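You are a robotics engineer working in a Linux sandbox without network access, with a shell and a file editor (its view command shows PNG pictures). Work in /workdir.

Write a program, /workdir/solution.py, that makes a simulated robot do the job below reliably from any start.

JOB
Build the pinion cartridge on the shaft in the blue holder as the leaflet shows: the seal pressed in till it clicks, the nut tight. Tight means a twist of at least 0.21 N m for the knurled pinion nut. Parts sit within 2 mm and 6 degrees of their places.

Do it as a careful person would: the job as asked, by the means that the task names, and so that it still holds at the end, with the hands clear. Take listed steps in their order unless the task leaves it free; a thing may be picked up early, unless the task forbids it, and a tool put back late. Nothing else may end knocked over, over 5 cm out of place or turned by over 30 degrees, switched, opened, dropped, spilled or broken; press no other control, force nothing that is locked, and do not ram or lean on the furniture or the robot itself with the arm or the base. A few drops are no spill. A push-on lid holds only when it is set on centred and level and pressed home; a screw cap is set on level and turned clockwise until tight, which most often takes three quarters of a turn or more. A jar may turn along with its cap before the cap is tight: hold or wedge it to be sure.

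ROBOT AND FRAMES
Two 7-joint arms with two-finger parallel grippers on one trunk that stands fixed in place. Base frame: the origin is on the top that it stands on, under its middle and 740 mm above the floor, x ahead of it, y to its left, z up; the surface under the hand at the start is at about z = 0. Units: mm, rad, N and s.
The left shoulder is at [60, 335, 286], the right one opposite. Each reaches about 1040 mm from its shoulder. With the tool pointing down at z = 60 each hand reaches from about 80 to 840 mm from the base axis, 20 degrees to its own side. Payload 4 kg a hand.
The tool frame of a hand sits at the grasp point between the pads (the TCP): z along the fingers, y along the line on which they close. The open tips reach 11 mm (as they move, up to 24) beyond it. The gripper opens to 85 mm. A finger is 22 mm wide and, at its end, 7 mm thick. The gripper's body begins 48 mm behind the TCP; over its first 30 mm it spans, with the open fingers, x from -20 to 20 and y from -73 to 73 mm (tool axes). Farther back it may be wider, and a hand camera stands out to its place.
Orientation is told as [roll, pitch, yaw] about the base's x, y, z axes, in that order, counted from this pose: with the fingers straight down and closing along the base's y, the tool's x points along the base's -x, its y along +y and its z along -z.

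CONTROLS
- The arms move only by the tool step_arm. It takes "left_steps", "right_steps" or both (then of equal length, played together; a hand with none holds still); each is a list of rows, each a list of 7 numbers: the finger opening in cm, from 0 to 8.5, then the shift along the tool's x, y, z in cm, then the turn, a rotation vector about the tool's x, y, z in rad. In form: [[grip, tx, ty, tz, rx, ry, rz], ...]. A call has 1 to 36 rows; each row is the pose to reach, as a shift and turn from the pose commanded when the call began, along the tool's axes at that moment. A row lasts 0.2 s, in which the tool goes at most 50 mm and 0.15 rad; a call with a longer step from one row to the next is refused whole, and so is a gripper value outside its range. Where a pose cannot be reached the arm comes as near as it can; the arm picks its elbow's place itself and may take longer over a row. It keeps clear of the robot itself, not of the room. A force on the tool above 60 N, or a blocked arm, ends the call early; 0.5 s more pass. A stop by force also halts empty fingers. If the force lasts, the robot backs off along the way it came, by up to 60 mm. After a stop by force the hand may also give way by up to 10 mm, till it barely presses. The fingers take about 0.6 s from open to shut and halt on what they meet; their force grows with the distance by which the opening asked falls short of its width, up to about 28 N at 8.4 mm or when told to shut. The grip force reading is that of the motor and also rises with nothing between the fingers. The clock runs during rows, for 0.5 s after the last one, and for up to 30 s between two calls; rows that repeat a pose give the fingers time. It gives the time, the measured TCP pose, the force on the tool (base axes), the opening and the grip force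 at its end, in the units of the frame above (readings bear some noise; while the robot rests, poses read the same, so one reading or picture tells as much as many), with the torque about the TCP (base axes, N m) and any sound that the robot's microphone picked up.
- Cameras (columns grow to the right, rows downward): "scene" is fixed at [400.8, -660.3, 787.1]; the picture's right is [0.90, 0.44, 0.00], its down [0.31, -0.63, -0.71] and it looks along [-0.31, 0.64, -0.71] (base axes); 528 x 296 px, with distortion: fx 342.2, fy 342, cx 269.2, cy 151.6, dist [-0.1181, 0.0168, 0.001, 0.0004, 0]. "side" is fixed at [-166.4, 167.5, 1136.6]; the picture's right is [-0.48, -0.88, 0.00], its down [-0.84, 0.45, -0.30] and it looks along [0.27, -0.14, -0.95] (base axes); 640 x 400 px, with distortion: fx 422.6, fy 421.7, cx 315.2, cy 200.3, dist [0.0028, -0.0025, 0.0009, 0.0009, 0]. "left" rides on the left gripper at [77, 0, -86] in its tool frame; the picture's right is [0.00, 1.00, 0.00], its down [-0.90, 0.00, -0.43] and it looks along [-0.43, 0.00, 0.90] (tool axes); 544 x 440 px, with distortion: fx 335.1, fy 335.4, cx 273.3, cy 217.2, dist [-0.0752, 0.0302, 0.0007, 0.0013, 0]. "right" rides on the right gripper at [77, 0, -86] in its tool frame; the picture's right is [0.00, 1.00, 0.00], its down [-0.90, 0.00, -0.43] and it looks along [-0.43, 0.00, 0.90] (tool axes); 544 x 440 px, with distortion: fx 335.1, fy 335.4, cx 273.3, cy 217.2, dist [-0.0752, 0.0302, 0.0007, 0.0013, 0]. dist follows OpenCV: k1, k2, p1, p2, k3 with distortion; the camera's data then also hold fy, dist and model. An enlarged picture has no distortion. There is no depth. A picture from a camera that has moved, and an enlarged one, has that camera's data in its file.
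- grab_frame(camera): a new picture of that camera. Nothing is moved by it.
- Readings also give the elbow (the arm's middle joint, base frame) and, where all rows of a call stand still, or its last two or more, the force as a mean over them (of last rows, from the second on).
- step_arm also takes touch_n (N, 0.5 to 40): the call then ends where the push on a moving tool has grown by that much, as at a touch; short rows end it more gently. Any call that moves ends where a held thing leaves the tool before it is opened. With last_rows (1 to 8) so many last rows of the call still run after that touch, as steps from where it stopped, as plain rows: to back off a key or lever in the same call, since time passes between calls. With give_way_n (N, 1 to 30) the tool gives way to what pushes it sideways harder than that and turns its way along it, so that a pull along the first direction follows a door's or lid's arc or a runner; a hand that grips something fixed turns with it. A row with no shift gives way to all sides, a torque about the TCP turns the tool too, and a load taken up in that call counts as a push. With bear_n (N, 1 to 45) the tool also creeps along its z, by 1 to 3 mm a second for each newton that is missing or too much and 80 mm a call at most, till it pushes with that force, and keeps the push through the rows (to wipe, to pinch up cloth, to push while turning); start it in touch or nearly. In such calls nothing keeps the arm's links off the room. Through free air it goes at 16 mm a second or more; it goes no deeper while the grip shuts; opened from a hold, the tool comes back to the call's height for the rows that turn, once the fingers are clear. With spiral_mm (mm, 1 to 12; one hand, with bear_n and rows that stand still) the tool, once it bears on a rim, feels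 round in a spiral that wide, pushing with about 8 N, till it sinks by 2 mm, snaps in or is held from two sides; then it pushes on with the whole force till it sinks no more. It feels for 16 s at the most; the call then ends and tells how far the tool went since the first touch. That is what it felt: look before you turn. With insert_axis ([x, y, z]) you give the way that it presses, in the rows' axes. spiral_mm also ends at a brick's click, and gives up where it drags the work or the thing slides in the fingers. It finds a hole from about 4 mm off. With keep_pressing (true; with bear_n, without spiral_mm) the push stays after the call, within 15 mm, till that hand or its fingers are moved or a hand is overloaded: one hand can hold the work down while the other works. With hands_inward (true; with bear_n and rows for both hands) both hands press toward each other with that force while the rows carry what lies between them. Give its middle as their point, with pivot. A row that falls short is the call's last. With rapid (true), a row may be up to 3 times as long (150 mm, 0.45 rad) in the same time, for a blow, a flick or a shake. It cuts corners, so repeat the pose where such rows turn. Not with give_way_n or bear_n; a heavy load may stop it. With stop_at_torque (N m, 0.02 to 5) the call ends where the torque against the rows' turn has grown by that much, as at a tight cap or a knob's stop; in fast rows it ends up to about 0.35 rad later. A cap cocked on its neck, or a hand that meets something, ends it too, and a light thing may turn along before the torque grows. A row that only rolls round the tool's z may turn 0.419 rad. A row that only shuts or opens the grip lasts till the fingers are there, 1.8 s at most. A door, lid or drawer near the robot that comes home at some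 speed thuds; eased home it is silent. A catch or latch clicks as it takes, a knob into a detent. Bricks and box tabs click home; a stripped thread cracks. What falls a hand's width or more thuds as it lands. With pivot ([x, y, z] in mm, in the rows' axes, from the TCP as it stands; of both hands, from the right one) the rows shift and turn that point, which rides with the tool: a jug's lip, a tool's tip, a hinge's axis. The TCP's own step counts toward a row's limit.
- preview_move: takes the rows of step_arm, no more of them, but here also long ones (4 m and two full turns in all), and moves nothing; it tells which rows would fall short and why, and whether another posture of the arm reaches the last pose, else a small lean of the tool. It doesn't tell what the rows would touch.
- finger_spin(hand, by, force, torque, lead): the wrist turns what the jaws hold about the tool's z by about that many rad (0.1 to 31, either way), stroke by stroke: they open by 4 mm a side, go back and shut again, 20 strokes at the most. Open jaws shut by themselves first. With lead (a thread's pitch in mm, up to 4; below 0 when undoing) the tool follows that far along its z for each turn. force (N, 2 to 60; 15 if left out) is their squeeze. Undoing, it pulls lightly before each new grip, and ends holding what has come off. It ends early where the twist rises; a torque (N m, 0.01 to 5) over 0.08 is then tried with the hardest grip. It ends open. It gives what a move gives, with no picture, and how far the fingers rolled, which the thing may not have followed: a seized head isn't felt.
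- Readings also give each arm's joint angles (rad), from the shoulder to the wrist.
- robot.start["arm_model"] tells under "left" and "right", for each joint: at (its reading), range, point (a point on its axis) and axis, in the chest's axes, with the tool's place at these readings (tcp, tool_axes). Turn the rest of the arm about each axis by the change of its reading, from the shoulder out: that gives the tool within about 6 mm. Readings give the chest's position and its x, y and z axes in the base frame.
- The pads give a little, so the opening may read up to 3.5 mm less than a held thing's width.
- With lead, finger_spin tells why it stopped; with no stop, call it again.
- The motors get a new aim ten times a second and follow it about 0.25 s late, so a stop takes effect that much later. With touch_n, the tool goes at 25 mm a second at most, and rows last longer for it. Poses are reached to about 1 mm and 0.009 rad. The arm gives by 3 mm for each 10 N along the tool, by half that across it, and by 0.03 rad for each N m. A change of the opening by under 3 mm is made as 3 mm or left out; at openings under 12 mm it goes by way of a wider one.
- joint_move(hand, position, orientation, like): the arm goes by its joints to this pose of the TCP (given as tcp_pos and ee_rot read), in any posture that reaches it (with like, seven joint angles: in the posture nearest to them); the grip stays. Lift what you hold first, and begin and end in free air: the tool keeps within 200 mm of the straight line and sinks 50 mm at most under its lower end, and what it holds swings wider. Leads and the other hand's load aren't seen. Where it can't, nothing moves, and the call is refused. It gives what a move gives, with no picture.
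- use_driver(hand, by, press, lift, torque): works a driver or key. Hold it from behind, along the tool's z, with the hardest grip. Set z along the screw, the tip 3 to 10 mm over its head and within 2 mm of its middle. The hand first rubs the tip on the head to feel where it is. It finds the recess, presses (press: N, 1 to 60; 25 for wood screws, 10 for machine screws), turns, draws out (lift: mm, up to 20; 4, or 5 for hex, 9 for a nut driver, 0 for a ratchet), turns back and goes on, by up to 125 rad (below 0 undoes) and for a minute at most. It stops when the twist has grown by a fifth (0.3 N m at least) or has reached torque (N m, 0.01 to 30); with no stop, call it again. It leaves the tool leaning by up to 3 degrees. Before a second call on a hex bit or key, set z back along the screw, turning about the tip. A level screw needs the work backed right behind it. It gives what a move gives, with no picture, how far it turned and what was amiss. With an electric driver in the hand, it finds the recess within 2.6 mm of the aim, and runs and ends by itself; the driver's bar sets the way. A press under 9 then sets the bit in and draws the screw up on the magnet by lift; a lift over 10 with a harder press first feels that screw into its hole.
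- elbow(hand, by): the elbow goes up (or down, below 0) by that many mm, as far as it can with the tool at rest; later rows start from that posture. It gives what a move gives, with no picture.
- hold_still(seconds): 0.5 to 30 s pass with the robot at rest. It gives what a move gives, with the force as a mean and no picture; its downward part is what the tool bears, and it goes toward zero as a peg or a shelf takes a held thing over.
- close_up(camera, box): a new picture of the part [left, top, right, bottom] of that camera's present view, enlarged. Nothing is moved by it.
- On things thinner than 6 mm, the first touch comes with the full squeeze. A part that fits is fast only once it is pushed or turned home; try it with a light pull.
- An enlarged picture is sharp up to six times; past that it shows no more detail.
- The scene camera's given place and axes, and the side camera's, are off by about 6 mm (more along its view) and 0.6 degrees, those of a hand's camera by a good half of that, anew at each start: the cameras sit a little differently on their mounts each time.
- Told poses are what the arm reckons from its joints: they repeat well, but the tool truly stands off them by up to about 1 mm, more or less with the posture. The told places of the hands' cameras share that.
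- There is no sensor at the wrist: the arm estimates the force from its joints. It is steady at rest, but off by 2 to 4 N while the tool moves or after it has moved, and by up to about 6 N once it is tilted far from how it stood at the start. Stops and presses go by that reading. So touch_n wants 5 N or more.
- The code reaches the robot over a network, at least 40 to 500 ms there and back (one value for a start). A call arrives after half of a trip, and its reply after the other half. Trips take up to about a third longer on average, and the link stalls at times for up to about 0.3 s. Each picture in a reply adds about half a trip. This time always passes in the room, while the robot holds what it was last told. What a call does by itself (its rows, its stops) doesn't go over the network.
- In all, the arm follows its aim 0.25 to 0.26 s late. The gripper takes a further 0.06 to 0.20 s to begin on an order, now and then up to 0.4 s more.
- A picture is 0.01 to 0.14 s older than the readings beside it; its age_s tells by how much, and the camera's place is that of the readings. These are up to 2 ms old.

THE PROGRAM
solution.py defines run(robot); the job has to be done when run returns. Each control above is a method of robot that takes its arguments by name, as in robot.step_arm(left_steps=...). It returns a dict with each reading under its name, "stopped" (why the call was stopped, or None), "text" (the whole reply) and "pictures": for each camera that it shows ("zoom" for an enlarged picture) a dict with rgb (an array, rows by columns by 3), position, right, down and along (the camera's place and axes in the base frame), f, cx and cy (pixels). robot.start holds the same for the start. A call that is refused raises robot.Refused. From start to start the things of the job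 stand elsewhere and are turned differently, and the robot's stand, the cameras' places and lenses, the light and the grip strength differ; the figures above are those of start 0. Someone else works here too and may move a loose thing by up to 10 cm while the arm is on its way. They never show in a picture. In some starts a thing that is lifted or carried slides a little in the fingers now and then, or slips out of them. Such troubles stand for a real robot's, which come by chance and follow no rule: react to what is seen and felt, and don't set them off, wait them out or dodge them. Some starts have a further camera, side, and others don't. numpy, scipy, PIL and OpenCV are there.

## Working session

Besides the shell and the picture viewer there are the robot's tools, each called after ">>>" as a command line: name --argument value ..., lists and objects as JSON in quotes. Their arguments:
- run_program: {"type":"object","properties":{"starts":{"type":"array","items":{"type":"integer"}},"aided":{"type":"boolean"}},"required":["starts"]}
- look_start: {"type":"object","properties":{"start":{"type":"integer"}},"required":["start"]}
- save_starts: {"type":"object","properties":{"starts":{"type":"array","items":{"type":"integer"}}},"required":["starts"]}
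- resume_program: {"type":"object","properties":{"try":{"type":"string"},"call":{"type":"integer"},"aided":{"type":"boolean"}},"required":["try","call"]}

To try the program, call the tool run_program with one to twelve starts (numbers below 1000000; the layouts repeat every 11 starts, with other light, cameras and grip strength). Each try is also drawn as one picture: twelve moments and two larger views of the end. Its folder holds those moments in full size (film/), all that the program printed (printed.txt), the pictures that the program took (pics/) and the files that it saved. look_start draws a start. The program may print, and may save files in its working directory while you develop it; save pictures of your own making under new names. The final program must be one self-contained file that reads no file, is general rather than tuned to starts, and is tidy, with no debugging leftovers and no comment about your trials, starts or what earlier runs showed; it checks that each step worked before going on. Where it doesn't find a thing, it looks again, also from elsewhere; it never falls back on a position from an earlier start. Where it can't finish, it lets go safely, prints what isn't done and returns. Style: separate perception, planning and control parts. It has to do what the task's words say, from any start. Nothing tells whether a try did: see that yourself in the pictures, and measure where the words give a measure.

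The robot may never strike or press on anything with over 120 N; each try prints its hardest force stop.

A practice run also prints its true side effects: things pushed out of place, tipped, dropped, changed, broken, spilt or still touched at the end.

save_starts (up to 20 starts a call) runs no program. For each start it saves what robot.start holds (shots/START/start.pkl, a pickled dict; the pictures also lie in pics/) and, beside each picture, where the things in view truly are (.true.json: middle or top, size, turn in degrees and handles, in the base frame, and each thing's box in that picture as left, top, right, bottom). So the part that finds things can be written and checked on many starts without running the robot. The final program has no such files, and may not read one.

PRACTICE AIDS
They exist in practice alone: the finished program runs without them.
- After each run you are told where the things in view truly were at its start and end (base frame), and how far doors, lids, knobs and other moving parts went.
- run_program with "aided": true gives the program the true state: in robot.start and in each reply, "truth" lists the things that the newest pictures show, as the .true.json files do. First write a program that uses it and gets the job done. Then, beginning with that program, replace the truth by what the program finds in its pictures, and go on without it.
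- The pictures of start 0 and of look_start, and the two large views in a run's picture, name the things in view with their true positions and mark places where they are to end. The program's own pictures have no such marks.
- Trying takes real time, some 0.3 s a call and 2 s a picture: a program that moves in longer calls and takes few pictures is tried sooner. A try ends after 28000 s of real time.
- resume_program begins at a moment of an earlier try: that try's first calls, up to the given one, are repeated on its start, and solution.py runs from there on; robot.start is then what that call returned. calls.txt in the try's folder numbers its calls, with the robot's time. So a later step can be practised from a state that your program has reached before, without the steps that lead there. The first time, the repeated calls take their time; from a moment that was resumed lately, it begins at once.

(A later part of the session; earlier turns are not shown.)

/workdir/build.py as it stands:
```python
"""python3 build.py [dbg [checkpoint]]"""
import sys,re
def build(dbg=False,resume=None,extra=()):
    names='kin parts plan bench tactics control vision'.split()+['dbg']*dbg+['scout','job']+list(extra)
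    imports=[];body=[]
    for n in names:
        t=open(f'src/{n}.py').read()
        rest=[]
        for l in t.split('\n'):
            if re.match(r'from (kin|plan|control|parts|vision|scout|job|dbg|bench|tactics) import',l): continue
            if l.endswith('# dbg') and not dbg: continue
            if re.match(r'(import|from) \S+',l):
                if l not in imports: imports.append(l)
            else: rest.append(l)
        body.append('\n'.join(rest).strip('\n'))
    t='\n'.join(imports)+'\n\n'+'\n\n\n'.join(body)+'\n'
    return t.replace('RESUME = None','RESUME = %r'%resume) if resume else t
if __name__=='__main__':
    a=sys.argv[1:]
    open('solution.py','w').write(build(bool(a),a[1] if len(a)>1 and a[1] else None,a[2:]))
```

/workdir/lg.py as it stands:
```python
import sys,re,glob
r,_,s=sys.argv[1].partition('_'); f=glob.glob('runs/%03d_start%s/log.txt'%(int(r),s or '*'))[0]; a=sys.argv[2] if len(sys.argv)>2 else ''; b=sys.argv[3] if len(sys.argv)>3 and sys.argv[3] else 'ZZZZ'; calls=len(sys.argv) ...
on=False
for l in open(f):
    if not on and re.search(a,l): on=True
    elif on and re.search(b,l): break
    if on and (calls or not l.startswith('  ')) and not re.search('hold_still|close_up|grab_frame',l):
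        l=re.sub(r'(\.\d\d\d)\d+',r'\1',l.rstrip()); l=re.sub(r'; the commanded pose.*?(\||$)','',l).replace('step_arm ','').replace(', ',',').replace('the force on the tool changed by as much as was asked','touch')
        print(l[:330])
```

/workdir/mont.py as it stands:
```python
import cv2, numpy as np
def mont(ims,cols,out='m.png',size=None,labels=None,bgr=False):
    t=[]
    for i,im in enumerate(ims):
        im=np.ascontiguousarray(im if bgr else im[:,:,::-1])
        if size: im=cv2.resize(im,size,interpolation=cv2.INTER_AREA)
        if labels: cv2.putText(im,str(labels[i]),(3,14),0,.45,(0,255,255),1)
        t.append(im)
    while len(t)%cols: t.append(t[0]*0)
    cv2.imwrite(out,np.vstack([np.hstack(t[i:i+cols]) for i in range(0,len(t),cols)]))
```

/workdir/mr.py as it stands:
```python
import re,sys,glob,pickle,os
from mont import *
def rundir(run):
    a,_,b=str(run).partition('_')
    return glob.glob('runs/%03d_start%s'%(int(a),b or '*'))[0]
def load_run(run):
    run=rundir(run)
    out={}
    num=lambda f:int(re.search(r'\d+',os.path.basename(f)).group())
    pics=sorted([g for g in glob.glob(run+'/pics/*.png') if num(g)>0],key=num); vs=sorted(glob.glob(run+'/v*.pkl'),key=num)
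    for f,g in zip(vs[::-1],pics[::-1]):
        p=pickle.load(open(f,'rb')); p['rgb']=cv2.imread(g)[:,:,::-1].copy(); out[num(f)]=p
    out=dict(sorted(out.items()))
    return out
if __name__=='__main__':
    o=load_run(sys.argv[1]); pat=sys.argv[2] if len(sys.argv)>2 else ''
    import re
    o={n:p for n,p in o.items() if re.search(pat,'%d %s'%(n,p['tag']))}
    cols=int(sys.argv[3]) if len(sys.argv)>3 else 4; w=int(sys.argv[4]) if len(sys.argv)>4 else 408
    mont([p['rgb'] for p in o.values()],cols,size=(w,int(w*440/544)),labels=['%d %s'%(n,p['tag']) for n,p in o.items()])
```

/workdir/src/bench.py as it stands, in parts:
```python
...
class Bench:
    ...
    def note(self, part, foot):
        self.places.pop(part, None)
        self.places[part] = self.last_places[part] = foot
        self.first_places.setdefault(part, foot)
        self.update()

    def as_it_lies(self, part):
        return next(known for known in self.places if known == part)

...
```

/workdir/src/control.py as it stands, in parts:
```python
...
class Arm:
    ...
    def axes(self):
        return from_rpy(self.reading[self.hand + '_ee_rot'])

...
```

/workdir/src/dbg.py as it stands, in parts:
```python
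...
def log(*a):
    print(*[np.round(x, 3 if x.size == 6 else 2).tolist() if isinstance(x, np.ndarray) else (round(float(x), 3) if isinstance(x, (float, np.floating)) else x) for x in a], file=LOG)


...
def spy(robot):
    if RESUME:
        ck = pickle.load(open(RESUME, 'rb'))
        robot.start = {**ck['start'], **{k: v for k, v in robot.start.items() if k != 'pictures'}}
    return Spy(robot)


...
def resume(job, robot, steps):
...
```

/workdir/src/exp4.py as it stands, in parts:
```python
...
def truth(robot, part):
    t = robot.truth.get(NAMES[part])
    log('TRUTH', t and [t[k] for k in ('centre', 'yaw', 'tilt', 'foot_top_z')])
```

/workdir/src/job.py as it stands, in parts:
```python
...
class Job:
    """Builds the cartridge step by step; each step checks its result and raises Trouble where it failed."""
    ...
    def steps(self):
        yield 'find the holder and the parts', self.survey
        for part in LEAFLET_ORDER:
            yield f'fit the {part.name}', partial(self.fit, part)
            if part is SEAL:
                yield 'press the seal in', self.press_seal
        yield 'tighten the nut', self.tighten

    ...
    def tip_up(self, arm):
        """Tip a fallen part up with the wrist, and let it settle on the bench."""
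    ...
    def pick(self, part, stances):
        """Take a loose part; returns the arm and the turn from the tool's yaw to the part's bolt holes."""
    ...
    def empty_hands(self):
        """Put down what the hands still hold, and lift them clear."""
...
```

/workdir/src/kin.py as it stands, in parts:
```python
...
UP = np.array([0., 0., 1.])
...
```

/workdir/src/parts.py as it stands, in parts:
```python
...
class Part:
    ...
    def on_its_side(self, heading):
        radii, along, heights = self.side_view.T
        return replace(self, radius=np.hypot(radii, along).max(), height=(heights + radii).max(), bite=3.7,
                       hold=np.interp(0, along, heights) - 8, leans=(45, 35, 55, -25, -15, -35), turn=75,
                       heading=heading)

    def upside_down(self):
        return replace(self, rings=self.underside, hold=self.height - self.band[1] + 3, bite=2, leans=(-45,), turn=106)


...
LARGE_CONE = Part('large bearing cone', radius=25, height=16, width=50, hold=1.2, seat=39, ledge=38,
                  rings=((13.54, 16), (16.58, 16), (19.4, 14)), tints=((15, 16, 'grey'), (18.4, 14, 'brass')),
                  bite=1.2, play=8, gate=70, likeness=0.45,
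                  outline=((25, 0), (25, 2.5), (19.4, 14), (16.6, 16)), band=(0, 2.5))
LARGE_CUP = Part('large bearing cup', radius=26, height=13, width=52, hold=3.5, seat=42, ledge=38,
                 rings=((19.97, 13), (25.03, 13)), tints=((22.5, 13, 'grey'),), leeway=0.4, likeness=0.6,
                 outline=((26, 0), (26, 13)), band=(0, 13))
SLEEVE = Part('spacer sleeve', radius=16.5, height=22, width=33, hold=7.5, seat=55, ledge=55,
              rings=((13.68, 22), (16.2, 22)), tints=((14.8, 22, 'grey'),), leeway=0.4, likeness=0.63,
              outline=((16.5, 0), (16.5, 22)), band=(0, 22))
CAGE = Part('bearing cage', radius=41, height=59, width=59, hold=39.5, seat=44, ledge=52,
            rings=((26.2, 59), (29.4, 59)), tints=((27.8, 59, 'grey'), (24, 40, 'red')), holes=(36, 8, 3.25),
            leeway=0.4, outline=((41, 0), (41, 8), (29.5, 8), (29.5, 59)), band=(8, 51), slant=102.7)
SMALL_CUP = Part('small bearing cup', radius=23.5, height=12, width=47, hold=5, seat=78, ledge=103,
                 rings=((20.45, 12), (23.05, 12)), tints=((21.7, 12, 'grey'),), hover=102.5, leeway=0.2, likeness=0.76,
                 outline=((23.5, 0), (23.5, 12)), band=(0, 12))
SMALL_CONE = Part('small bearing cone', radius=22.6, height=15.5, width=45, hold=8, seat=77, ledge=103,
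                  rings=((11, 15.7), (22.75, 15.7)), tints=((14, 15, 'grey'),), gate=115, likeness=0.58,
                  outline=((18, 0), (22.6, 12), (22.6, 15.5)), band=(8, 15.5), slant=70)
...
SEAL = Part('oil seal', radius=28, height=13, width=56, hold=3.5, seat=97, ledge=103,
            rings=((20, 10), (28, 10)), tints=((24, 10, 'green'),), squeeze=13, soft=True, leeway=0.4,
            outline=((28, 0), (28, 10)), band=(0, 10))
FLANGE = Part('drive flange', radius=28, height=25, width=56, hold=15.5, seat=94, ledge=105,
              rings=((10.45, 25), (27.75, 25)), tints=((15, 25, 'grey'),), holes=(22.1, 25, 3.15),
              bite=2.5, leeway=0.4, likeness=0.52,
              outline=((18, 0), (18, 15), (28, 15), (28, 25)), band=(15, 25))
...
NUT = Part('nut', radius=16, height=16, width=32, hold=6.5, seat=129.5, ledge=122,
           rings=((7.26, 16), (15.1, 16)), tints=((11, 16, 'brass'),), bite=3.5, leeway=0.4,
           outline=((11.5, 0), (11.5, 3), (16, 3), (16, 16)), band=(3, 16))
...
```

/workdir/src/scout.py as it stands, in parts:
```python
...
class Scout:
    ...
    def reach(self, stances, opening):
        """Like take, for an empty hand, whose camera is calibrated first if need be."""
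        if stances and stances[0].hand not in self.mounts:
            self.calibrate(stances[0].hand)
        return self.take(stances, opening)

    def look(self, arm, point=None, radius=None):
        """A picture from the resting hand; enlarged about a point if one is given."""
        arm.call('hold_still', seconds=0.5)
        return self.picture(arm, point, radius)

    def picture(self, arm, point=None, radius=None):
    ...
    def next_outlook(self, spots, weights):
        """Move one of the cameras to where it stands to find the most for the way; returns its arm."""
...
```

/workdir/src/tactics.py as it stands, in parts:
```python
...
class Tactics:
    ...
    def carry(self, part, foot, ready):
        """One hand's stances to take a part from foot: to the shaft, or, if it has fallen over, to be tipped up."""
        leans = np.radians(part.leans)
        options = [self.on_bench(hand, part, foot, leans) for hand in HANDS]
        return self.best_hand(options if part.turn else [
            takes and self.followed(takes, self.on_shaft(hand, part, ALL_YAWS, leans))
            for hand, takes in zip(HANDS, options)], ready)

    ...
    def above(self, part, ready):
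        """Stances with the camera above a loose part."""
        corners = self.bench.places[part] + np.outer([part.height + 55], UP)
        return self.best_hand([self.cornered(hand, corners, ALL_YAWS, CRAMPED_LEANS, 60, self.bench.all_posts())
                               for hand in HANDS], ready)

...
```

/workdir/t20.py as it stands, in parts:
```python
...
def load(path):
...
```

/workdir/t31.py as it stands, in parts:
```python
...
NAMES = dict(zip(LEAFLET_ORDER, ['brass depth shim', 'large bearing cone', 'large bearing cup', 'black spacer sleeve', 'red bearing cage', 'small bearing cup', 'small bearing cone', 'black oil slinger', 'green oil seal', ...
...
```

View /workdir/m.png

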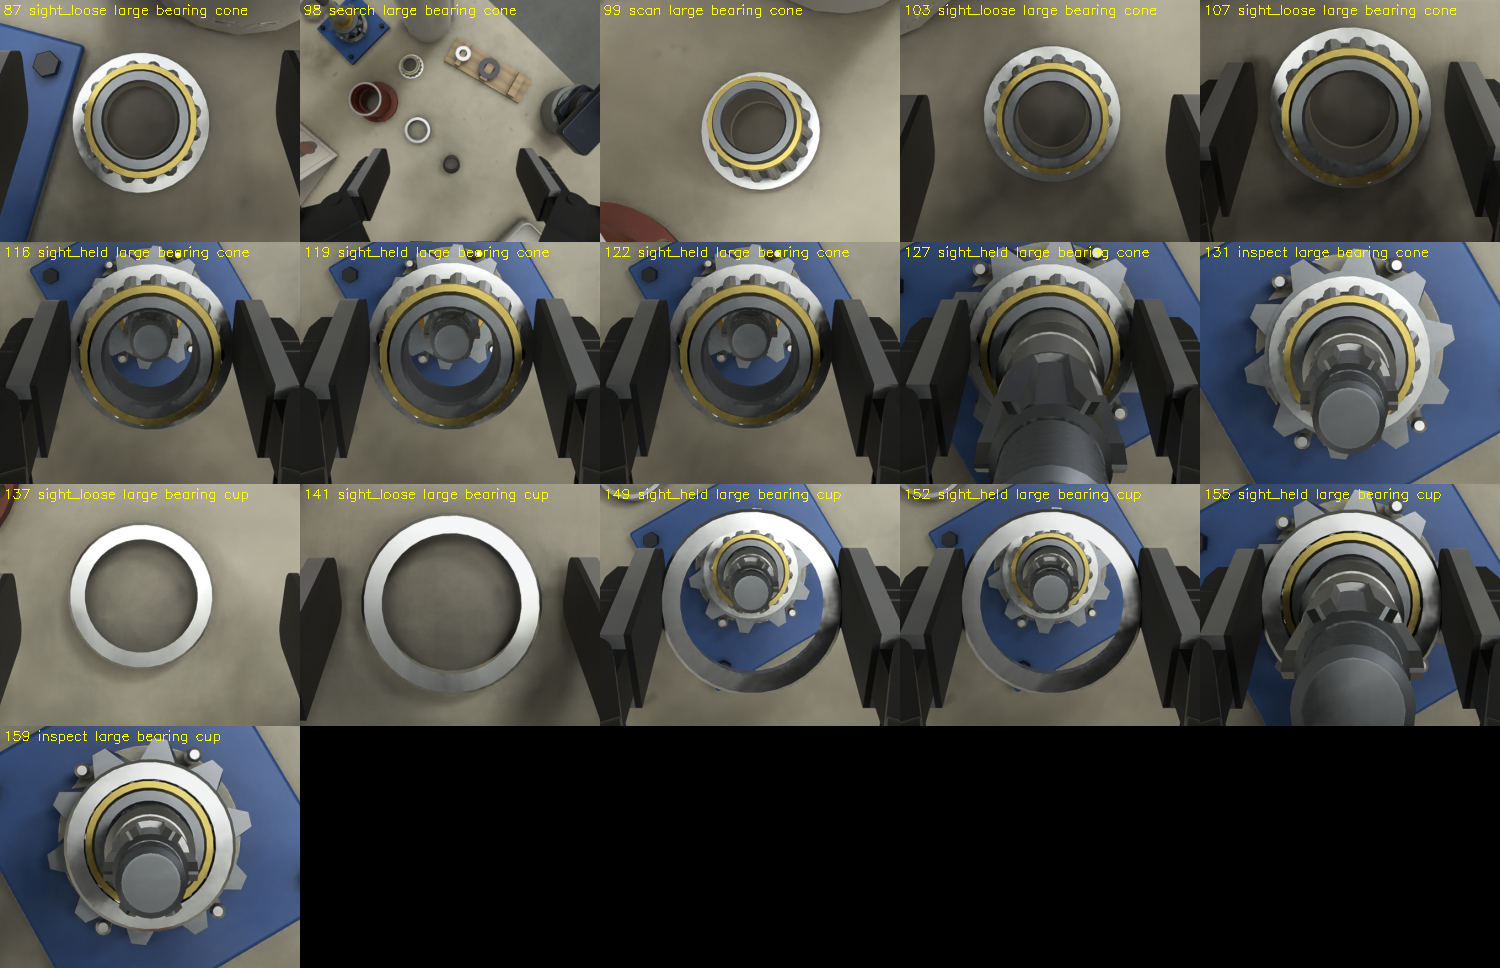

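```bash
cd /workdir && grep -h '===== DONE' runs/039_start139/log.txt | head -3; grep -h '===== DONE' runs/039_start134/log.txt | head -3; python3 - <<'E'
import pickle,glob
p=pickle.load(open('/workdir/runs/039_start139/v460.pkl','rb'))
for t in p['truth']: print(t)
E
python3 lg.py 39_139 'ck 13' '' c | cut -c1-250 | head -60
```

```text
===== DONE find the holder and the parts ck 1 call 54 t 111.1 cpu 26
===== DONE fit the brass shim ck 2 call 105 t 206.7 cpu 30
===== DONE fit the large bearing cone ck 3 call 144 t 275.8 cpu 35
===== DONE find the holder and the parts ck 1 call 79 t 170.8 cpu 27
===== DONE fit the brass shim ck 2 call 131 t 253.3 cpu 31
===== DONE fit the large bearing cone ck 3 call 174 t 334.3 cpu 43
{'name': 'brass depth shim', 'centre': [170.0, -20.0, 39.0], 'size': [38.0, 38.0, 1.0], 'yaw': 124.0, 'tilt': 0, 'foot_top_z': [38.0, 39.0]}
{'name': 'large bearing cone', 'centre': [170.0, -20.0, 47.0], 'size': [50.0, 50.0, 16.0], 'yaw': 64.0, 'tilt': 0, 'foot_top_z': [39.0, 55.0]}
{'name': 'large bearing cup', 'centre': [170.0, -20.0, 49.0], 'size': [52.0, 52.0, 13.0], 'yaw': 79.0, 'tilt': 0, 'foot_top_z': [42.0, 55.0]}
{'name': 'black spacer sleeve', 'centre': [170.0, -19.0, 66.0], 'size': [33.0, 33.0, 22.0], 'yaw': 106.0, 'tilt': 0, 'foot_top_z': [55.0, 77.0]}
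{'name': 'red bearing cage', 'centre': [169.0, -20.0, 74.0], 'size': [82.0, 82.0, 59.0], 'yaw': 89.0, 'tilt': 0, 'foot_top_z': [44.0, 103.0]}
{'name': 'small bearing cup', 'centre': [170.0, -20.0, 84.0], 'size': [47.0, 47.0, 12.0], 'yaw': 21.0, 'tilt': 0, 'foot_top_z': [78.0, 90.0]}
{'name': 'small bearing cone', 'centre': [170.0, -20.0, 85.0], 'size': [45.0, 45.0, 15.0], 'yaw': 99.0, 'tilt': 0, 'foot_top_z': [77.0, 93.0]}
{'name': 'black oil slinger', 'centre': [170.0, -19.0, 93.0], 'size': [42.0, 42.0, 2.0], 'yaw': 127.0, 'tilt': 0, 'foot_top_z': [93.0, 94.0]}
{'name': 'splined drive flange', 'centre': [169.0, -20.0, 107.0], 'size': [56.0, 56.0, 25.0], 'yaw': 90.0, 'tilt': 0, 'foot_top_z': [94.0, 119.0]}
{'name': 'pinion washer', 'centre': [170.0, -20.0, 121.0], 'size': [30.0, 30.0, 3.0], 'yaw': 101.0, 'tilt': 0, 'foot_top_z': [119.0, 122.0]}
{'name': 'green oil seal', 'centre': [169.0, -20.0, 102.0], 'size': [56.0, 56.0, 12.0], 'yaw': 88.0, 'tilt': 0, 'foot_top_z': [95.0, 108.0]}
{'name': 'knurled pinion nut', 'centre': [193.0, 209.0, 16.0], 'size': [32.0, 32.0, 16.0], 'yaw': 71.0, 'tilt': 90, 'foot_top_z': [-6.0, 38.0]}
{'name': 'pinion shaft', 'centre': [170.0, -20.0, 70.0], 'size': [68.0, 66.0, 124.0], 'yaw': 90.0, 'tilt': 0, 'foot_top_z': [8.0, 132.0]}
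===== DONE fit the washer ck 13 call 437 t 765.7 cpu 57
   438 right  t 768.2 [357.6,-328.2,658.5] [0.271,-0.415,-0.602] F [-1.4,0.1,1.8] w 46.0 0.0
   439 joint_move left  t 771.3 [384.4,85.4,422.0] [0.221,0.099,-1.55] F [1.5,-1.5,-1.2] w 44.5 0.0
   440 joint_move left  t 774.4 [357.2,329.3,659.8] [0.347,-0.354,-0.808] F [1.2,-1.6,0.7] w 44.5 0.1
   441 joint_move right  t 776.8 [459.6,8.3,472.6] [0.272,0.068,-0.265] F [0.2,-2.3,0.2] w 46.0 0.1
   442 joint_move right  t 779.4 [209.7,287.2,193.2] [-0.003,0.522,-0.178] F [-0.3,-1.7,2.0] w 46.0 0.0
   443 joint_move right  t 781.0 [210.3,286.8,83.5] [-0.001,0.523,-0.178] F [-0.6,-2.7,0.2] w 46.0 0.0
pick right -0.175 0.524 0.338 [1.09,1.1,0.0,0.88,-0.51,1.36,2.03]
    truth 445 [[198.0,291.0,8.0],92.0,0,[0.0,16.0]]
loose [198.13,290.65,-0.82] 0.96 [0.990,0.920]
   446 right  t 783.9 [206.7,289.3,49.9] [-0.003,0.522,-0.178] F [-1.2,-3.2,-0.3] w 46.0 0.1
   447 right {'touch_n': 6.0} t 785.7 [205.8,289.5,28.7] [-0.003,0.522,-0.178] F [0.1,-2.6,1.3] w 45.5 0.0
    truth 449 [[198.0,291.0,8.0],92.0,0,[0.0,16.0]]
loose [198.16,290.86,-0.06] 0.969 [0.990,0.939]
   450 right  t 788.9 [206.0,289.5,28.9] [-0.002,0.522,-0.178] F [0.0,-2.8,1.4] w 31.2 35.8
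   451 right  t 791.0 [205.9,289.0,44.0] [-0.002,0.522,-0.178] F [0.0,-1.8,-0.1] w 31.2 35.7
   452 right  t 793.2 [211.0,287.0,83.6] [-0.002,0.522,-0.178] F [-0.8,-2.4,-1.4] w 31.2 35.9
   453 joint_move right  t 794.6 [211.5,287.4,134.3] [-0.002,0.52,-0.178] F [-1.3,-1.6,-1.1] w 31.2 35.6
   454 joint_move right  t 796.7 [211.8,195.6,156.4] [0.007,0.522,0.051] F [-1.8,-3.4,2.1] w 13.5 0.1 heard: thud | stopped (right hand): the held thing left the tool
TROUBLE fit the nut the nut slipped out of the fingers
   455 right  t 798.3 [211.3,196.4,154.8] [0.005,0.524,0.049] F [-2.9,-3.1,1.4] w 45.5 0.0
   456 right  t 799.5 [211.5,196.9,193.5] [0.007,0.522,0.049] F [-1.8,-2.5,0.3] w 45.5 0.1
   457 right  t 801.4 [211.4,196.9,193.3] [0.007,0.524,0.049] F [-1.8,-2.4,0.7] w 85.3 0.0
   458 joint_move right  t 803.0 [278.3,180.4,264.4] [0.003,0.319,0.232] F [-0.3,-0.8,-0.1] w 85.3 0.1
    truth 460 [[193.0,209.0,16.0],71.0,90,[-6.0,38.0]]
survey right [233.71,170.63,371.75] None
   461 joint_move right  t 806.8 [231.3,130.2,309.5] [0.006,0.449,0.132] F [-0.4,-2.7,0.7] w 85.3 0.1
    truth 463 [[193.0,209.0,16.0],71.0,90,[-6.0,38.0]]
survey right [200.77,127.69,420.96] None
    truth 464 [[193.0,209.0,16.0],71.0,90,[-6.0,38.0]]
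recognise [155.88,-79.27,0.0] oil slinger 0.571 [0.560,0.819] 0.299
   465 joint_move right  t 813.4 [216.7,-87.6,278.4] [0.003,0.478,0.527] F [-1.6,-1.8,0.4] w 85.3 0.0
    truth 467 [[193.0,209.0,16.0],71.0,90,[-6.0,38.0]]
survey right [192.6,-100.55,391.72] None
   468 joint_move right  t 818.1 [339.3,63.0,301.3] [0.0,0.238,0.292] F [-0.6,-0.8,-0.3] w 85.3 0.1
    truth 470 [[193.0,209.0,16.0],71.0,90,[-6.0,38.0]]
survey right [287.37,47.82,405.32] None
   471 left  t 822.0 [357.5,329.2,659.2] [0.345,-0.353,-0.808] F [1.4,-1.1,-2.7] w 84.8 0.2
   472 joint_move right  t 825.1 [325.5,-328.9,464.0] [0.005,0.003,-0.595] F [-0.4,-0.1,0.4] w 85.3 0.0
   473 joint_move left  t 828.4 [287.0,307.2,307.6] [-0.002,0.409,-0.487] F [2.1,3.1,1.4] w 84.8 0.1
    truth 475 [[193.0,209.0,16.0],71.0,90,[-6.0,38.0]]
survey left [252.11,326.06,421.01] None
   476 joint_move right  t 832.9 [282.8,-186.4,294.4] [-0.005,0.309,-0.661] F [-0.8,-0.9,1.7] w 85.3 0.0
    truth 478 [[193.0,209.0,16.0],71.0,90,[-6.0,38.0]]
survey right [246.96,-157.19,402.09] None
   479 joint_move right  t 837.1 [236.5,-113.9,298.8] [0.003,0.527,-0.162] F [-0.8,-2.4,0.1] w 85.3 0.1
    truth 481 [[193.0,209.0,16.0],71.0,90,[-6.0,38.0]]
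survey right [214.87,-109.82,413.51] None
    truth 482 [[193.0,209.0,16.0],71.0,90,[-6.0,38.0]]
recognise [150.97,16.76,0.0] oil slinger 0.64 [0.5,0.839] 11.181
   483 joint_move right  t 844.0 [138.1,121.7,346.5] [0.002,0.002,0.854] F [-1.8,-0.4,0.1] w 85.3 0.0
   484 joint_move right  t 845.8 [-11.1,146.6,305.4] [0.002,0.288,1.262] F [-0.9,0.0,1.2] w 85.3 0.1
    truth 486 [[193.0,209.0,16.0],71.0,90,[-6.0,38.0]]
survey right [-25.96,100.31,412.09] None
    truth 487 [[193.0,209.0,16.0],71.0,90,[-6.0,38.0]]
   488 joint_move left  t 851.3 [325.6,328.7,463.8] [0.0,-0.003,-0.539] F [2.3,2.0,-1.8] w 84.8 0.1
   489 joint_move right  t 855.2 [306.2,-149.4,270.2] [0.002,0.483,0.208] F [-0.9,-1.4,1.3] w 85.3 0.0
    truth 491 [[193.0,209.0,16.0],71.0,90,[-6.0,38.0]]
survey right [279.72,-154.13,383.96] None
   492 joint_move right  t 859.6 [208.5,-114.9,283.5] [0.0,0.667,-0.501] F [-0.3,-3.6,-0.3] w 85.3 0.0
```

```bash
cd /workdir && cat > src/exp16.py <<'E'
PARTS = (NUT, SLEEVE, FLANGE, LARGE_CUP, SMALL_CONE, LARGE_CONE, SMALL_CUP, SEAL, CAGE)


def photos(job, robot, part, tag):
    bench, scout = job.bench, job.scout
    foot = bench.last_places[part]
    spots = np.array([foot + 10 * UP])
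    job.planner.whim = 0
    arm = scout.next_outlook(spots, np.ones(1))
    scout.look(arm)
    t = robot.truth[NAMES[part]]
    foot = np.array(t['centre']) * [1, 1, 0]
    scout.picture(arm, foot + 15 * UP, 48)
    bench.note(replace(part, height=max(part.height, 2 * t['centre'][2])), foot)
    arm, _ = scout.reach(job.tactics.above(bench.as_it_lies(part), scout.mounts), 60)
    scout.look(arm, foot + 15 * UP, part.radius + 20)
    t = robot.truth[NAMES[part]]
    log('PHOTO', part.name, tag, robot.n, t['centre'], t['yaw'], t['tilt'])
    return t


def tip(job, robot, lying, foot):
    bench = job.bench
    bench.note(lying, foot)
    stances = job.tactics.carry(lying, foot, job.scout.mounts)
    arm, _ = job.pick(lying, stances)
    log('   held', arm.width, np.degrees(arm.lean))
    job.tip_up(arm)
    x = arm.axes[:, 1]
    return np.arctan2(-x[0], x[1])


def side(job, robot, part, t, heading, flip=False):
    way = np.array([np.cos(heading), np.sin(heading), 0])
    foot = np.array(t['centre']) * [1, 1, 0] + (np.mean(part.band) - part.height / 2) * way
    lying = part.on_its_side(heading)
    return tip(job, robot, replace(lying, heading=heading + np.pi, turn=90) if flip else lying, foot)


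def run(robot):
    robot = spy(robot)
    job = Job(robot)
    resume(job, robot, list(job.steps()))
    bench = job.bench
    for part in PARTS:
        try:
            first = replace(part, hold=max(np.mean(part.band) - 6, 2.5), leans=(-45,), turn=90, bite=2.5)
            yaw = tip(job, robot, first, bench.places[part])
            t = photos(job, robot, part, 'side %.2f' % yaw)
            if 50 < t['tilt'] < 130:
                side(job, robot, part, t, yaw, True)
                t = photos(job, robot, part, 'inverted')
            if t['tilt'] > 150:
                yaw = tip(job, robot, part.upside_down(), np.array(t['centre']) * [1, 1, 0]) + np.pi
                t = photos(job, robot, part, 'back %.2f' % yaw)
                if 50 < t['tilt'] < 130:
                    side(job, robot, part, t, yaw)
                    t = photos(job, robot, part, 'up')
        except Trouble as e:
            log('TROUBLE', part.name, e)
            job.empty_hands()
            with suppress(Trouble):
                photos(job, robot, part, 'trouble')
E
python3 build.py dbg /workdir/runs/039_start139/ck_2.pk exp16
```

```text
(no output)
```

>>> resume_program --try "039_start139" --call 105 --aided true

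```text
start 139: the program ran to its end; ended at 1008 s after 354 calls; force stops 0; side effects: none; picture: runs/043_start139/film.png
truly, at the start (base frame, mm): brass depth shim middle [341.0, -322.0, 16.0], turned 87.0 degrees; large bearing cone middle [269.0, -73.0, 8.0], turned 72.0 degrees; large bearing cup middle [169.0, -187.0, 7.0], turned 71.0 degrees; black spacer sleeve middle [198.0, -349.0, 11.0], turned 126.0 degrees; red bearing cage middle [56.0, -189.0, 30.0], turned 70.0 degrees; small bearing cup middle [154.0, 67.0, 6.0], turned 63.0 degrees; small bearing cone middle [75.0, 228.0, 8.0], turned 95.0 degrees; black oil slinger middle [345.0, -260.0, 16.0], turned 87.0 degrees; splined drive flange middle [40.0, 129.0, 13.0], turned 77.0 degrees; pinion washer middle [349.0, -202.0, 17.0], turned 87.0 degrees; green oil seal middle [273.0, 104.0, 6.0], turned 109.0 degrees; knurled pinion nut middle [198.0, 291.0, 8.0], turned 92.0 degrees; shim board middle [345.0, -260.0, 8.0], turned 87.0 degrees; pinion shaft middle [170.0, -20.0, 70.0], turned 90.0 degrees
truly, at the end (base frame, mm): brass depth shim middle [170.0, -20.0, 39.0], turned 123.0 degrees; large bearing cone middle [259.0, -84.0, 8.0], turned 58.0 degrees; large bearing cup middle [192.0, -220.0, 7.0], turned 118.0 degrees; black spacer sleeve middle [194.0, -322.0, 11.0], turned 119.0 degrees; red bearing cage middle [70.0, -163.0, 35.0], turned -48.0 degrees; small bearing cup middle [286.0, -67.0, 23.0], turned -71.0 degrees; small bearing cone middle [66.0, 223.0, 8.0], turned -43.0 degrees; black oil slinger middle [345.0, -260.0, 16.0], turned 87.0 degrees; splined drive flange middle [15.0, 126.0, 13.0], turned -95.0 degrees; pinion washer middle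 [349.0, -202.0, 17.0], turned 87.0 degrees; green oil seal middle [243.0, 133.0, 6.0], turned 59.0 degrees; knurled pinion nut middle [190.0, 283.0, 8.0], turned 105.0 degrees; pinion shaft middle [170.0, -20.0, 70.0], turned 90.0 degrees; pinion leaflet middle [-174.0, -31.0, 133.0], turned 92.0 degrees; shim board middle [345.0, -260.0, 8.0], turned 87.0 degrees
```

```bash
cd /workdir; grep -E 'PHOTO|TROUBLE|^   held|^pick|^settle|take failed' runs/043_start139/log.txt | cut -c1-200; python3 mr.py 43 'photos' 9 200
```

```text
pick left 2.618 -0.785 0.0 [0.43, 0.72, 0.0, 2.1, 0.08, 1.1, 0.03]
   held 32.0 -45.0
settle -0.175 0.785 9.844 [194.69, 280.39, 0.0]
PHOTO nut side -0.17 132 [188.0, 277.0, 16.0] -100.0 90
pick left 6.112 0.785 10.419 [-0.12, 0.76, -0.52, 2.11, 0.19, 1.14, 2.74]
   held 30.7 45.0
settle 2.618 -0.785 9.425 [194.69, 280.39, 0.0]
PHOTO nut inverted 178 [190.0, 283.0, 8.0] 105.0 0
pick right 2.793 -0.785 0.0 [-0.27, 0.7, 0.0, 2.12, -0.06, 1.1, -0.03]
   held 32.5 -45.0
settle 0.524 0.785 9.844 [220.14, -345.29, 0.0]
PHOTO spacer sleeve side 0.52 206 [205.0, -328.0, 16.0] -61.0 90
pick left 6.807 0.785 10.0 [1.0, 1.09, 0.0, 1.02, -0.85, 1.23, 2.0]
   held 32.5 45.0
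settle -2.269 -0.785 9.425 [195.14, -320.29, 0.0]
PHOTO spacer sleeve inverted 227 [194.0, -322.0, 11.0] 119.0 0
pick right -3.142 -0.785 0.0 [1.13, 0.86, 0.0, 1.65, -0.77, 1.17, -0.62]
   held 54.3 -45.0
settle 0.0 0.785 9.425 [70.14, 129.71, 0.0]
PHOTO drive flange side -0.00 252 [15.0, 126.0, 13.0] -95.0 0
pick left -2.793 -0.785 0.0 [0.93, 0.94, 0.0, 1.49, -0.83, 1.16, -0.75]
   held 51.5 -45.0
settle 0.349 0.785 9.425 [195.14, -195.29, 0.0]
PHOTO large bearing cup side 0.35 280 [192.0, -208.0, 26.0] -69.0 90
pick left 6.635 0.785 10.0 [0.92, 0.93, 0.0, 1.35, -0.79, 1.26, 2.27]
   held 51.2 45.0
settle -2.443 -0.785 9.425 [195.14, -220.29, 0.0]
PHOTO large bearing cup inverted 301 [192.0, -220.0, 7.0] 118.0 0
pick left 1.745 -0.785 0.021 [1.39, 0.7, 0.0, 2.24, 0.01, 0.99, 0.0]
   held 44.5 -45.0
settle -0.524 0.785 9.844 [95.14, 204.71, 0.0]
PHOTO small bearing cone side -0.53 327 [66.0, 223.0, 8.0] -43.0 0
pick right -2.443 -0.785 0.0 [0.8, 0.95, 0.0, 1.43, -0.08, 1.54, -0.07]
TROUBLE large bearing cone the large bearing cone slipped out of the fingers
PHOTO large bearing cone trouble 347 [259.0, -83.0, 8.0] 58.0 0
pick right -1.745 -0.785 0.0 [1.35, 1.11, 0.0, 1.06, 0.03, 1.76, 0.04]
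   held 46.8 -45.0
settle 0.524 0.785 9.425 [170.14, 104.71, 0.0]
PHOTO small bearing cup side 0.52 371 [169.0, 91.0, 24.0] -60.0 90
pick right 6.805 0.785 10.0 [1.05, 1.02, 0.0, 1.15, -0.36, 1.68, 2.71]
   held 46.0 45.0
TROUBLE small bearing cup the small bearing cup slipped out of the fingers
PHOTO small bearing cup trouble 390 [286.0, -67.0, 23.0] -71.0 90
pick right -0.175 -0.785 0.0 [1.59, 0.83, 0.0, 1.77, 0.97, 1.0, 0.64]
   held 44.5 -45.0
settle -0.698 0.785 9.425 [270.14, 104.71, 0.0]
PHOTO oil seal side -0.70 414 [243.0, 133.0, 6.0] 59.0 0
pick right -2.618 -0.785 0.003 [0.91, 0.57, 0.0, 2.27, -0.3, 1.08, -0.13]
   held 58.8 -45.0
settle 0.524 0.785 9.844 [70.14, -170.29, 0.0]
PHOTO bearing cage side 0.52 441 [72.0, -159.0, 35.0] -38.0 102
pick left 3.665 0.611 1.466 [1.61, 0.93, -0.43, 1.18, 0.69, 1.64, -2.65]
TROUBLE bearing cage the fingers met something on the way down
PHOTO bearing cage trouble 459 [70.0, -163.0, 35.0] -48.0 102
```

View /workdir/m.png

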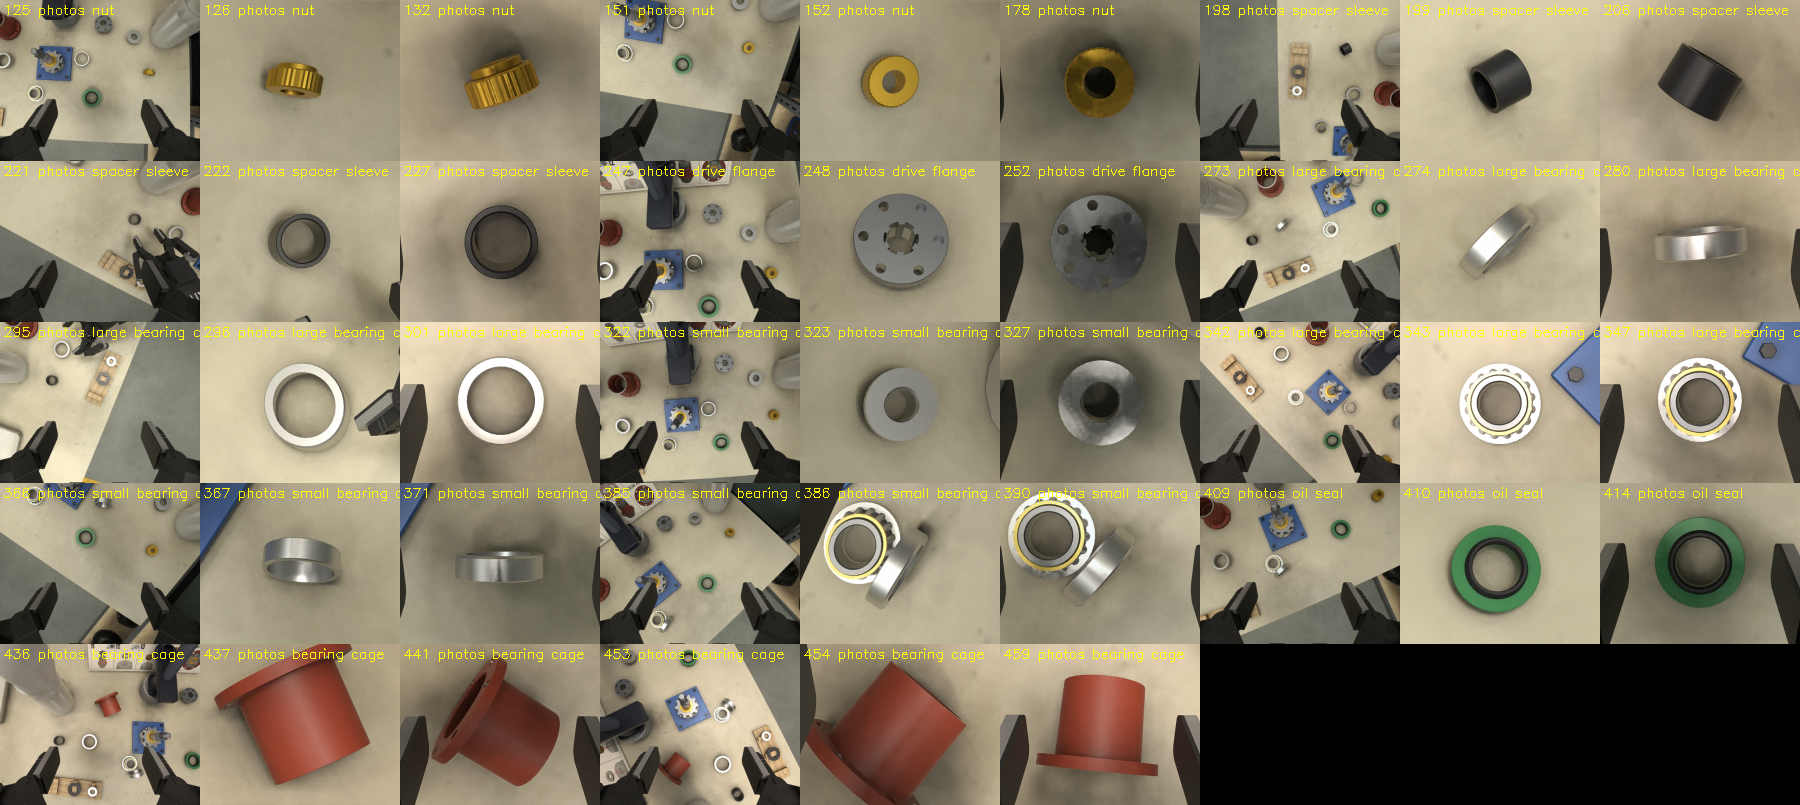

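```bash
cd /workdir && python3 lg.py 43 'PHOTO small bearing cup side' 'PHOTO small bearing cup tr' c | cut -c1-200 | head -14; python3 lg.py 43 'PHOTO small bearing cone side' 'PHOTO large bearing cone' c | cut -c1-200 | head -14;  for f in runs/0[23]*/log.txt; do awk -v f=$f '/TROUBLE.*(slipped|fallen)/{s=$0; n=1; next} n&&/truth/{print f, s, $0; n=0}' $f; done | cut -c1-220
```

```text
PHOTO small bearing cup side 0.52 371 [169.0,91.0,24.0] -60.0 90
   372 right  t 818.3 [171.2,92.5,124.8] [-0.004,0.521,0.52] F [-0.3,-2.0,0.5] w 60.3 0.0
   373 joint_move right  t 820.1 [178.4,96.4,111.3] [0.002,0.784,0.526] F [-1.8,-2.3,0.3] w 60.3 0.0
pick right 6.805 0.785 10.0 [1.05,1.02,0.0,1.15,-0.36,1.68,2.71]
   374 right  t 821.3 [178.5,96.5,78.0] [0.0,0.785,0.525] F [-1.0,-2.3,2.1] w 60.3 0.0
   375 right {'touch_n': 6.0} t 824.1 [178.7,96.5,34.8] [0.0,0.785,0.525] F [-0.5,-2.9,1.6] w 60.3 0.0
   376 right  t 825.5 [178.7,96.6,35.0] [0.0,0.785,0.525] F [-0.5,-3.0,2.3] w 46.0 36.4
   377 right  t 827.6 [178.6,96.3,49.7] [0.0,0.784,0.525] F [-1.5,-2.4,0.5] w 46.0 35.5
   378 right  t 830.2 [178.9,96.4,111.6] [0.0,0.784,0.525] F [-2.0,-2.7,-0.3] w 46.0 35.4
   held 46.0 45.0
   379 joint_move right  t 834.3 [178.1,100.4,108.1] [0.003,0.466,-0.127] F [-2.7,-1.5,0.7] w 29.1 0.0 stopped (right hand): the held thing left the tool
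TROUBLE small bearing cup the small bearing cup slipped out of the fingers
   380 right  t 835.7 [178.9,100.3,107.6] [0.002,0.466,-0.127] F [-2.2,-1.1,0.9] w 61.1 0.1
   381 right  t 837.3 [179.1,99.8,193.8] [0.003,0.464,-0.129] F [-0.7,-1.6,0.9] w 61.1 0.0
PHOTO small bearing cone side -0.53 327 [66.0,223.0,8.0] -43.0 0
   328 right  t 728.8 [67.4,221.1,93.1] [0.0,0.527,-0.787] F [-0.4,-1.9,1.1] w 57.2 0.0
   329 joint_move right  t 732.6 [244.3,-9.6,321.4] [-0.002,0.004,-1.229] F [-1.7,-0.6,0.1] w 57.2 0.1
   330 joint_move right  t 736.3 [278.3,-67.5,80.9] [0.004,-0.785,-2.449] F [-1.5,-2.1,1.7] w 57.2 0.0
pick right -2.443 -0.785 0.0 [0.8,0.95,0.0,1.43,-0.08,1.54,-0.07]
   331 right  t 737.5 [278.8,-66.8,47.7] [0.002,-0.787,-2.447] F [-1.0,-2.2,0.9] w 57.2 0.0
   332 right {'touch_n': 6.0} t 739.6 [279.2,-66.9,21.6] [0.0,-0.787,-2.445] F [-1.7,-3.1,4.8] w 57.2 0.1
   333 right  t 741.2 [279.9,-66.3,22.8] [0.0,-0.787,-2.444] F [-0.9,-1.4,6.7] w 48.4 35.6
   334 right  t 743.0 [278.3,-67.5,34.6] [0.0,-0.787,-2.444] F [-1.0,-2.7,0.5] w 32.0 0.0 stopped in row 6 (right hand): the held thing left the tool
TROUBLE large bearing cone the large bearing cone slipped out of the fingers
   335 right  t 744.6 [278.4,-67.5,34.5] [0.0,-0.787,-2.444] F [-1.0,-2.8,0.6] w 58.0 0.0
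   336 right  t 746.9 [278.6,-66.9,195.5] [0.0,-0.786,-2.445] F [-0.4,-2.2,0.0] w 58.0 0.0
   337 left  t 748.6 [429.5,329.0,320.8] [0.001,0.0,0.84] F [2.1,-0.7,-1.6] w 85.3 0.0
   338 joint_move right  t 750.1 [294.6,-73.2,251.9] [0.075,-0.597,-2.601] F [-2.0,-2.1,1.7] w 58.0 0.0
runs/028_start112/log.txt TROUBLE fit the large bearing cone the large bearing cone slipped out of the fingers     truth 84 [[237.0, -17.0, 8.0], 58.0, 0, [0.0, 16.0]]
runs/028_start112/log.txt TROUBLE fit the large bearing cone the large bearing cone slipped out of the fingers     truth 101 [[231.0, -20.0, 8.0], 62.0, 0, [0.0, 16.0]]
runs/028_start112/log.txt TROUBLE fit the large bearing cone the large bearing cone slipped out of the fingers     truth 118 [[227.0, -27.0, 8.0], 61.0, 0, [0.0, 16.0]]
runs/028_start112/log.txt TROUBLE fit the large bearing cone the large bearing cone slipped out of the fingers     truth 145 [[248.0, 67.0, 8.0], 63.0, 0, [0.0, 16.0]]
runs/028_start112/log.txt TROUBLE fit the large bearing cone the large bearing cone slipped out of the fingers     truth 162 [[240.0, 66.0, 8.0], 56.0, 0, [0.0, 16.0]]
runs/028_start112/log.txt TROUBLE fit the large bearing cone the large bearing cone slipped out of the fingers     truth 179 [[232.0, 61.0, 8.0], 51.0, 0, [0.0, 16.0]]
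runs/028_start114/log.txt TROUBLE fit the large bearing cone the large bearing cone slipped out of the fingers     truth 98 [[180.0, -331.0, 47.0], -135.0, 0, [39.0, 55.0]]
runs/028_start116/log.txt TROUBLE fit the large bearing cone the large bearing cone slipped out of the fingers     truth 84 [[174.0, -82.0, 8.0], 83.0, 0, [0.0, 16.0]]
runs/028_start116/log.txt TROUBLE fit the large bearing cone the large bearing cone slipped out of the fingers     truth 102 [[175.0, -84.0, 8.0], 85.0, 0, [0.0, 16.0]]
runs/028_start116/log.txt TROUBLE fit the large bearing cone the large bearing cone slipped out of the fingers     truth 153 [[78.0, -77.0, 8.0], -117.0, 180, [0.0, 16.0]]
runs/029_start112/log.txt TROUBLE the large bearing cone slipped out of the fingers     truth 139 [[293.0, -113.0, 8.0], 68.0, 0, [0.0, 16.0]]
runs/030_start112/log.txt TROUBLE the large bearing cone slipped out of the fingers     truth 93 [[246.0, -20.0, 8.0], 75.0, 0, [0.0, 16.0]]
runs/030_start112/log.txt TROUBLE the large bearing cone slipped out of the fingers     truth 139 [[248.0, -12.0, 8.0], 37.0, 0, [0.0, 16.0]]
runs/030_start112/log.txt TROUBLE the large bearing cone slipped out of the fingers     truth 181 [[277.0, 81.0, 8.0], 61.0, 0, [0.0, 16.0]]
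runs/030_start112/log.txt TROUBLE the large bearing cone slipped out of the fingers     truth 256 [[278.0, 81.0, 8.0], 79.0, 0, [0.0, 16.0]]
runs/035_start122/log.txt TROUBLE fit the brass shim the brass shim slipped out of the fingers     truth 81 [[27.0, -141.0, 12.0], 81.0, 162, [3.0, 21.0]]
runs/035_start125/log.txt TROUBLE fit the large bearing cone the large bearing cone slipped out of the fingers     truth 101 [[180.0, -330.0, 47.0], -135.0, 0, [39.0, 55.0]]
runs/035_start125/log.txt TROUBLE fit the drive flange the drive flange slipped out of the fingers     truth 377 [[235.0, -501.0, 13.0], -91.0, 0, [0.0, 25.0]]
runs/039_start132/log.txt TROUBLE fit the large bearing cone the large bearing cone slipped out of the fingers     truth 86 [[201.0, 57.0, 8.0], -59.0, 0, [0.0, 16.0]]
runs/039_start136/log.txt TROUBLE fit the large bearing cone the large bearing cone slipped out of the fingers     truth 93 [[141.0, -234.0, 8.0], -96.0, 0, [0.0, 16.0]]
runs/039_start136/log.txt TROUBLE fit the large bearing cone the large bearing cone slipped out of the fingers     truth 110 [[140.0, -236.0, 8.0], -95.0, 0, [0.0, 16.0]]
runs/039_start136/log.txt TROUBLE fit the large bearing cone the large bearing cone slipped out of the fingers     truth 127 [[141.0, -238.0, 8.0], -95.0, 0, [0.0, 16.0]]
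runs/039_start136/log.txt TROUBLE fit the large bearing cone the large bearing cone slipped out of the fingers     truth 148 [[142.0, -239.0, 8.0], -96.0, 0, [0.0, 16.0]]
runs/039_start136/log.txt TROUBLE fit the large bearing cone the large bearing cone slipped out of the fingers     truth 181 [[152.0, -177.0, 8.0], -97.0, 0, [0.0, 16.0]]
runs/039_start136/log.txt TROUBLE fit the large bearing cone the large bearing cone slipped out of the fingers     truth 198 [[151.0, -179.0, 8.0], -96.0, 0, [0.0, 16.0]]
runs/039_start137/log.txt TROUBLE fit the large bearing cone the large bearing cone slipped out of the fingers     truth 159 [[261.0, 37.0, 8.0], 46.0, 0, [0.0, 16.0]]
runs/039_start137/log.txt TROUBLE fit the large bearing cone the large bearing cone slipped out of the fingers     truth 190 [[307.0, -15.0, 8.0], 43.0, 0, [0.0, 16.0]]
runs/039_start137/log.txt TROUBLE fit the large bearing cone the large bearing cone slipped out of the fingers     truth 207 [[307.0, -19.0, 8.0], 43.0, 0, [0.0, 16.0]]
runs/039_start137/log.txt TROUBLE fit the large bearing cone the large bearing cone slipped out of the fingers     truth 224 [[306.0, -18.0, 8.0], 46.0, 0, [0.0, 16.0]]
runs/039_start137/log.txt TROUBLE fit the large bearing cone the large bearing cone slipped out of the fingers     truth 244 [[307.0, -21.0, 8.0], 43.0, 0, [0.0, 16.0]]
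runs/039_start137/log.txt TROUBLE fit the large bearing cone the large bearing cone slipped out of the fingers     truth 261 [[307.0, -23.0, 8.0], 43.0, 0, [0.0, 16.0]]
runs/039_start139/log.txt TROUBLE fit the nut the nut slipped out of the fingers     truth 460 [[193.0, 209.0, 16.0], 71.0, 90, [-6.0, 38.0]]
runs/039_start140/log.txt TROUBLE fit the nut the nut slipped out of the fingers     truth 391 [[265.0, 148.0, 8.0], -115.0, 180, [0.0, 16.0]]
runs/039_start141/log.txt TROUBLE fit the drive flange the drive flange slipped out of the fingers     truth 410 [[11.0, 117.0, 13.0], 127.0, 0, [0.0, 25.0]]
runs/039_start142/log.txt TROUBLE fit the large bearing cup the large bearing cup slipped out of the fingers     truth 275 [[225.0, -258.0, 7.0], 88.0, 0, [0.0, 13.0]]
```

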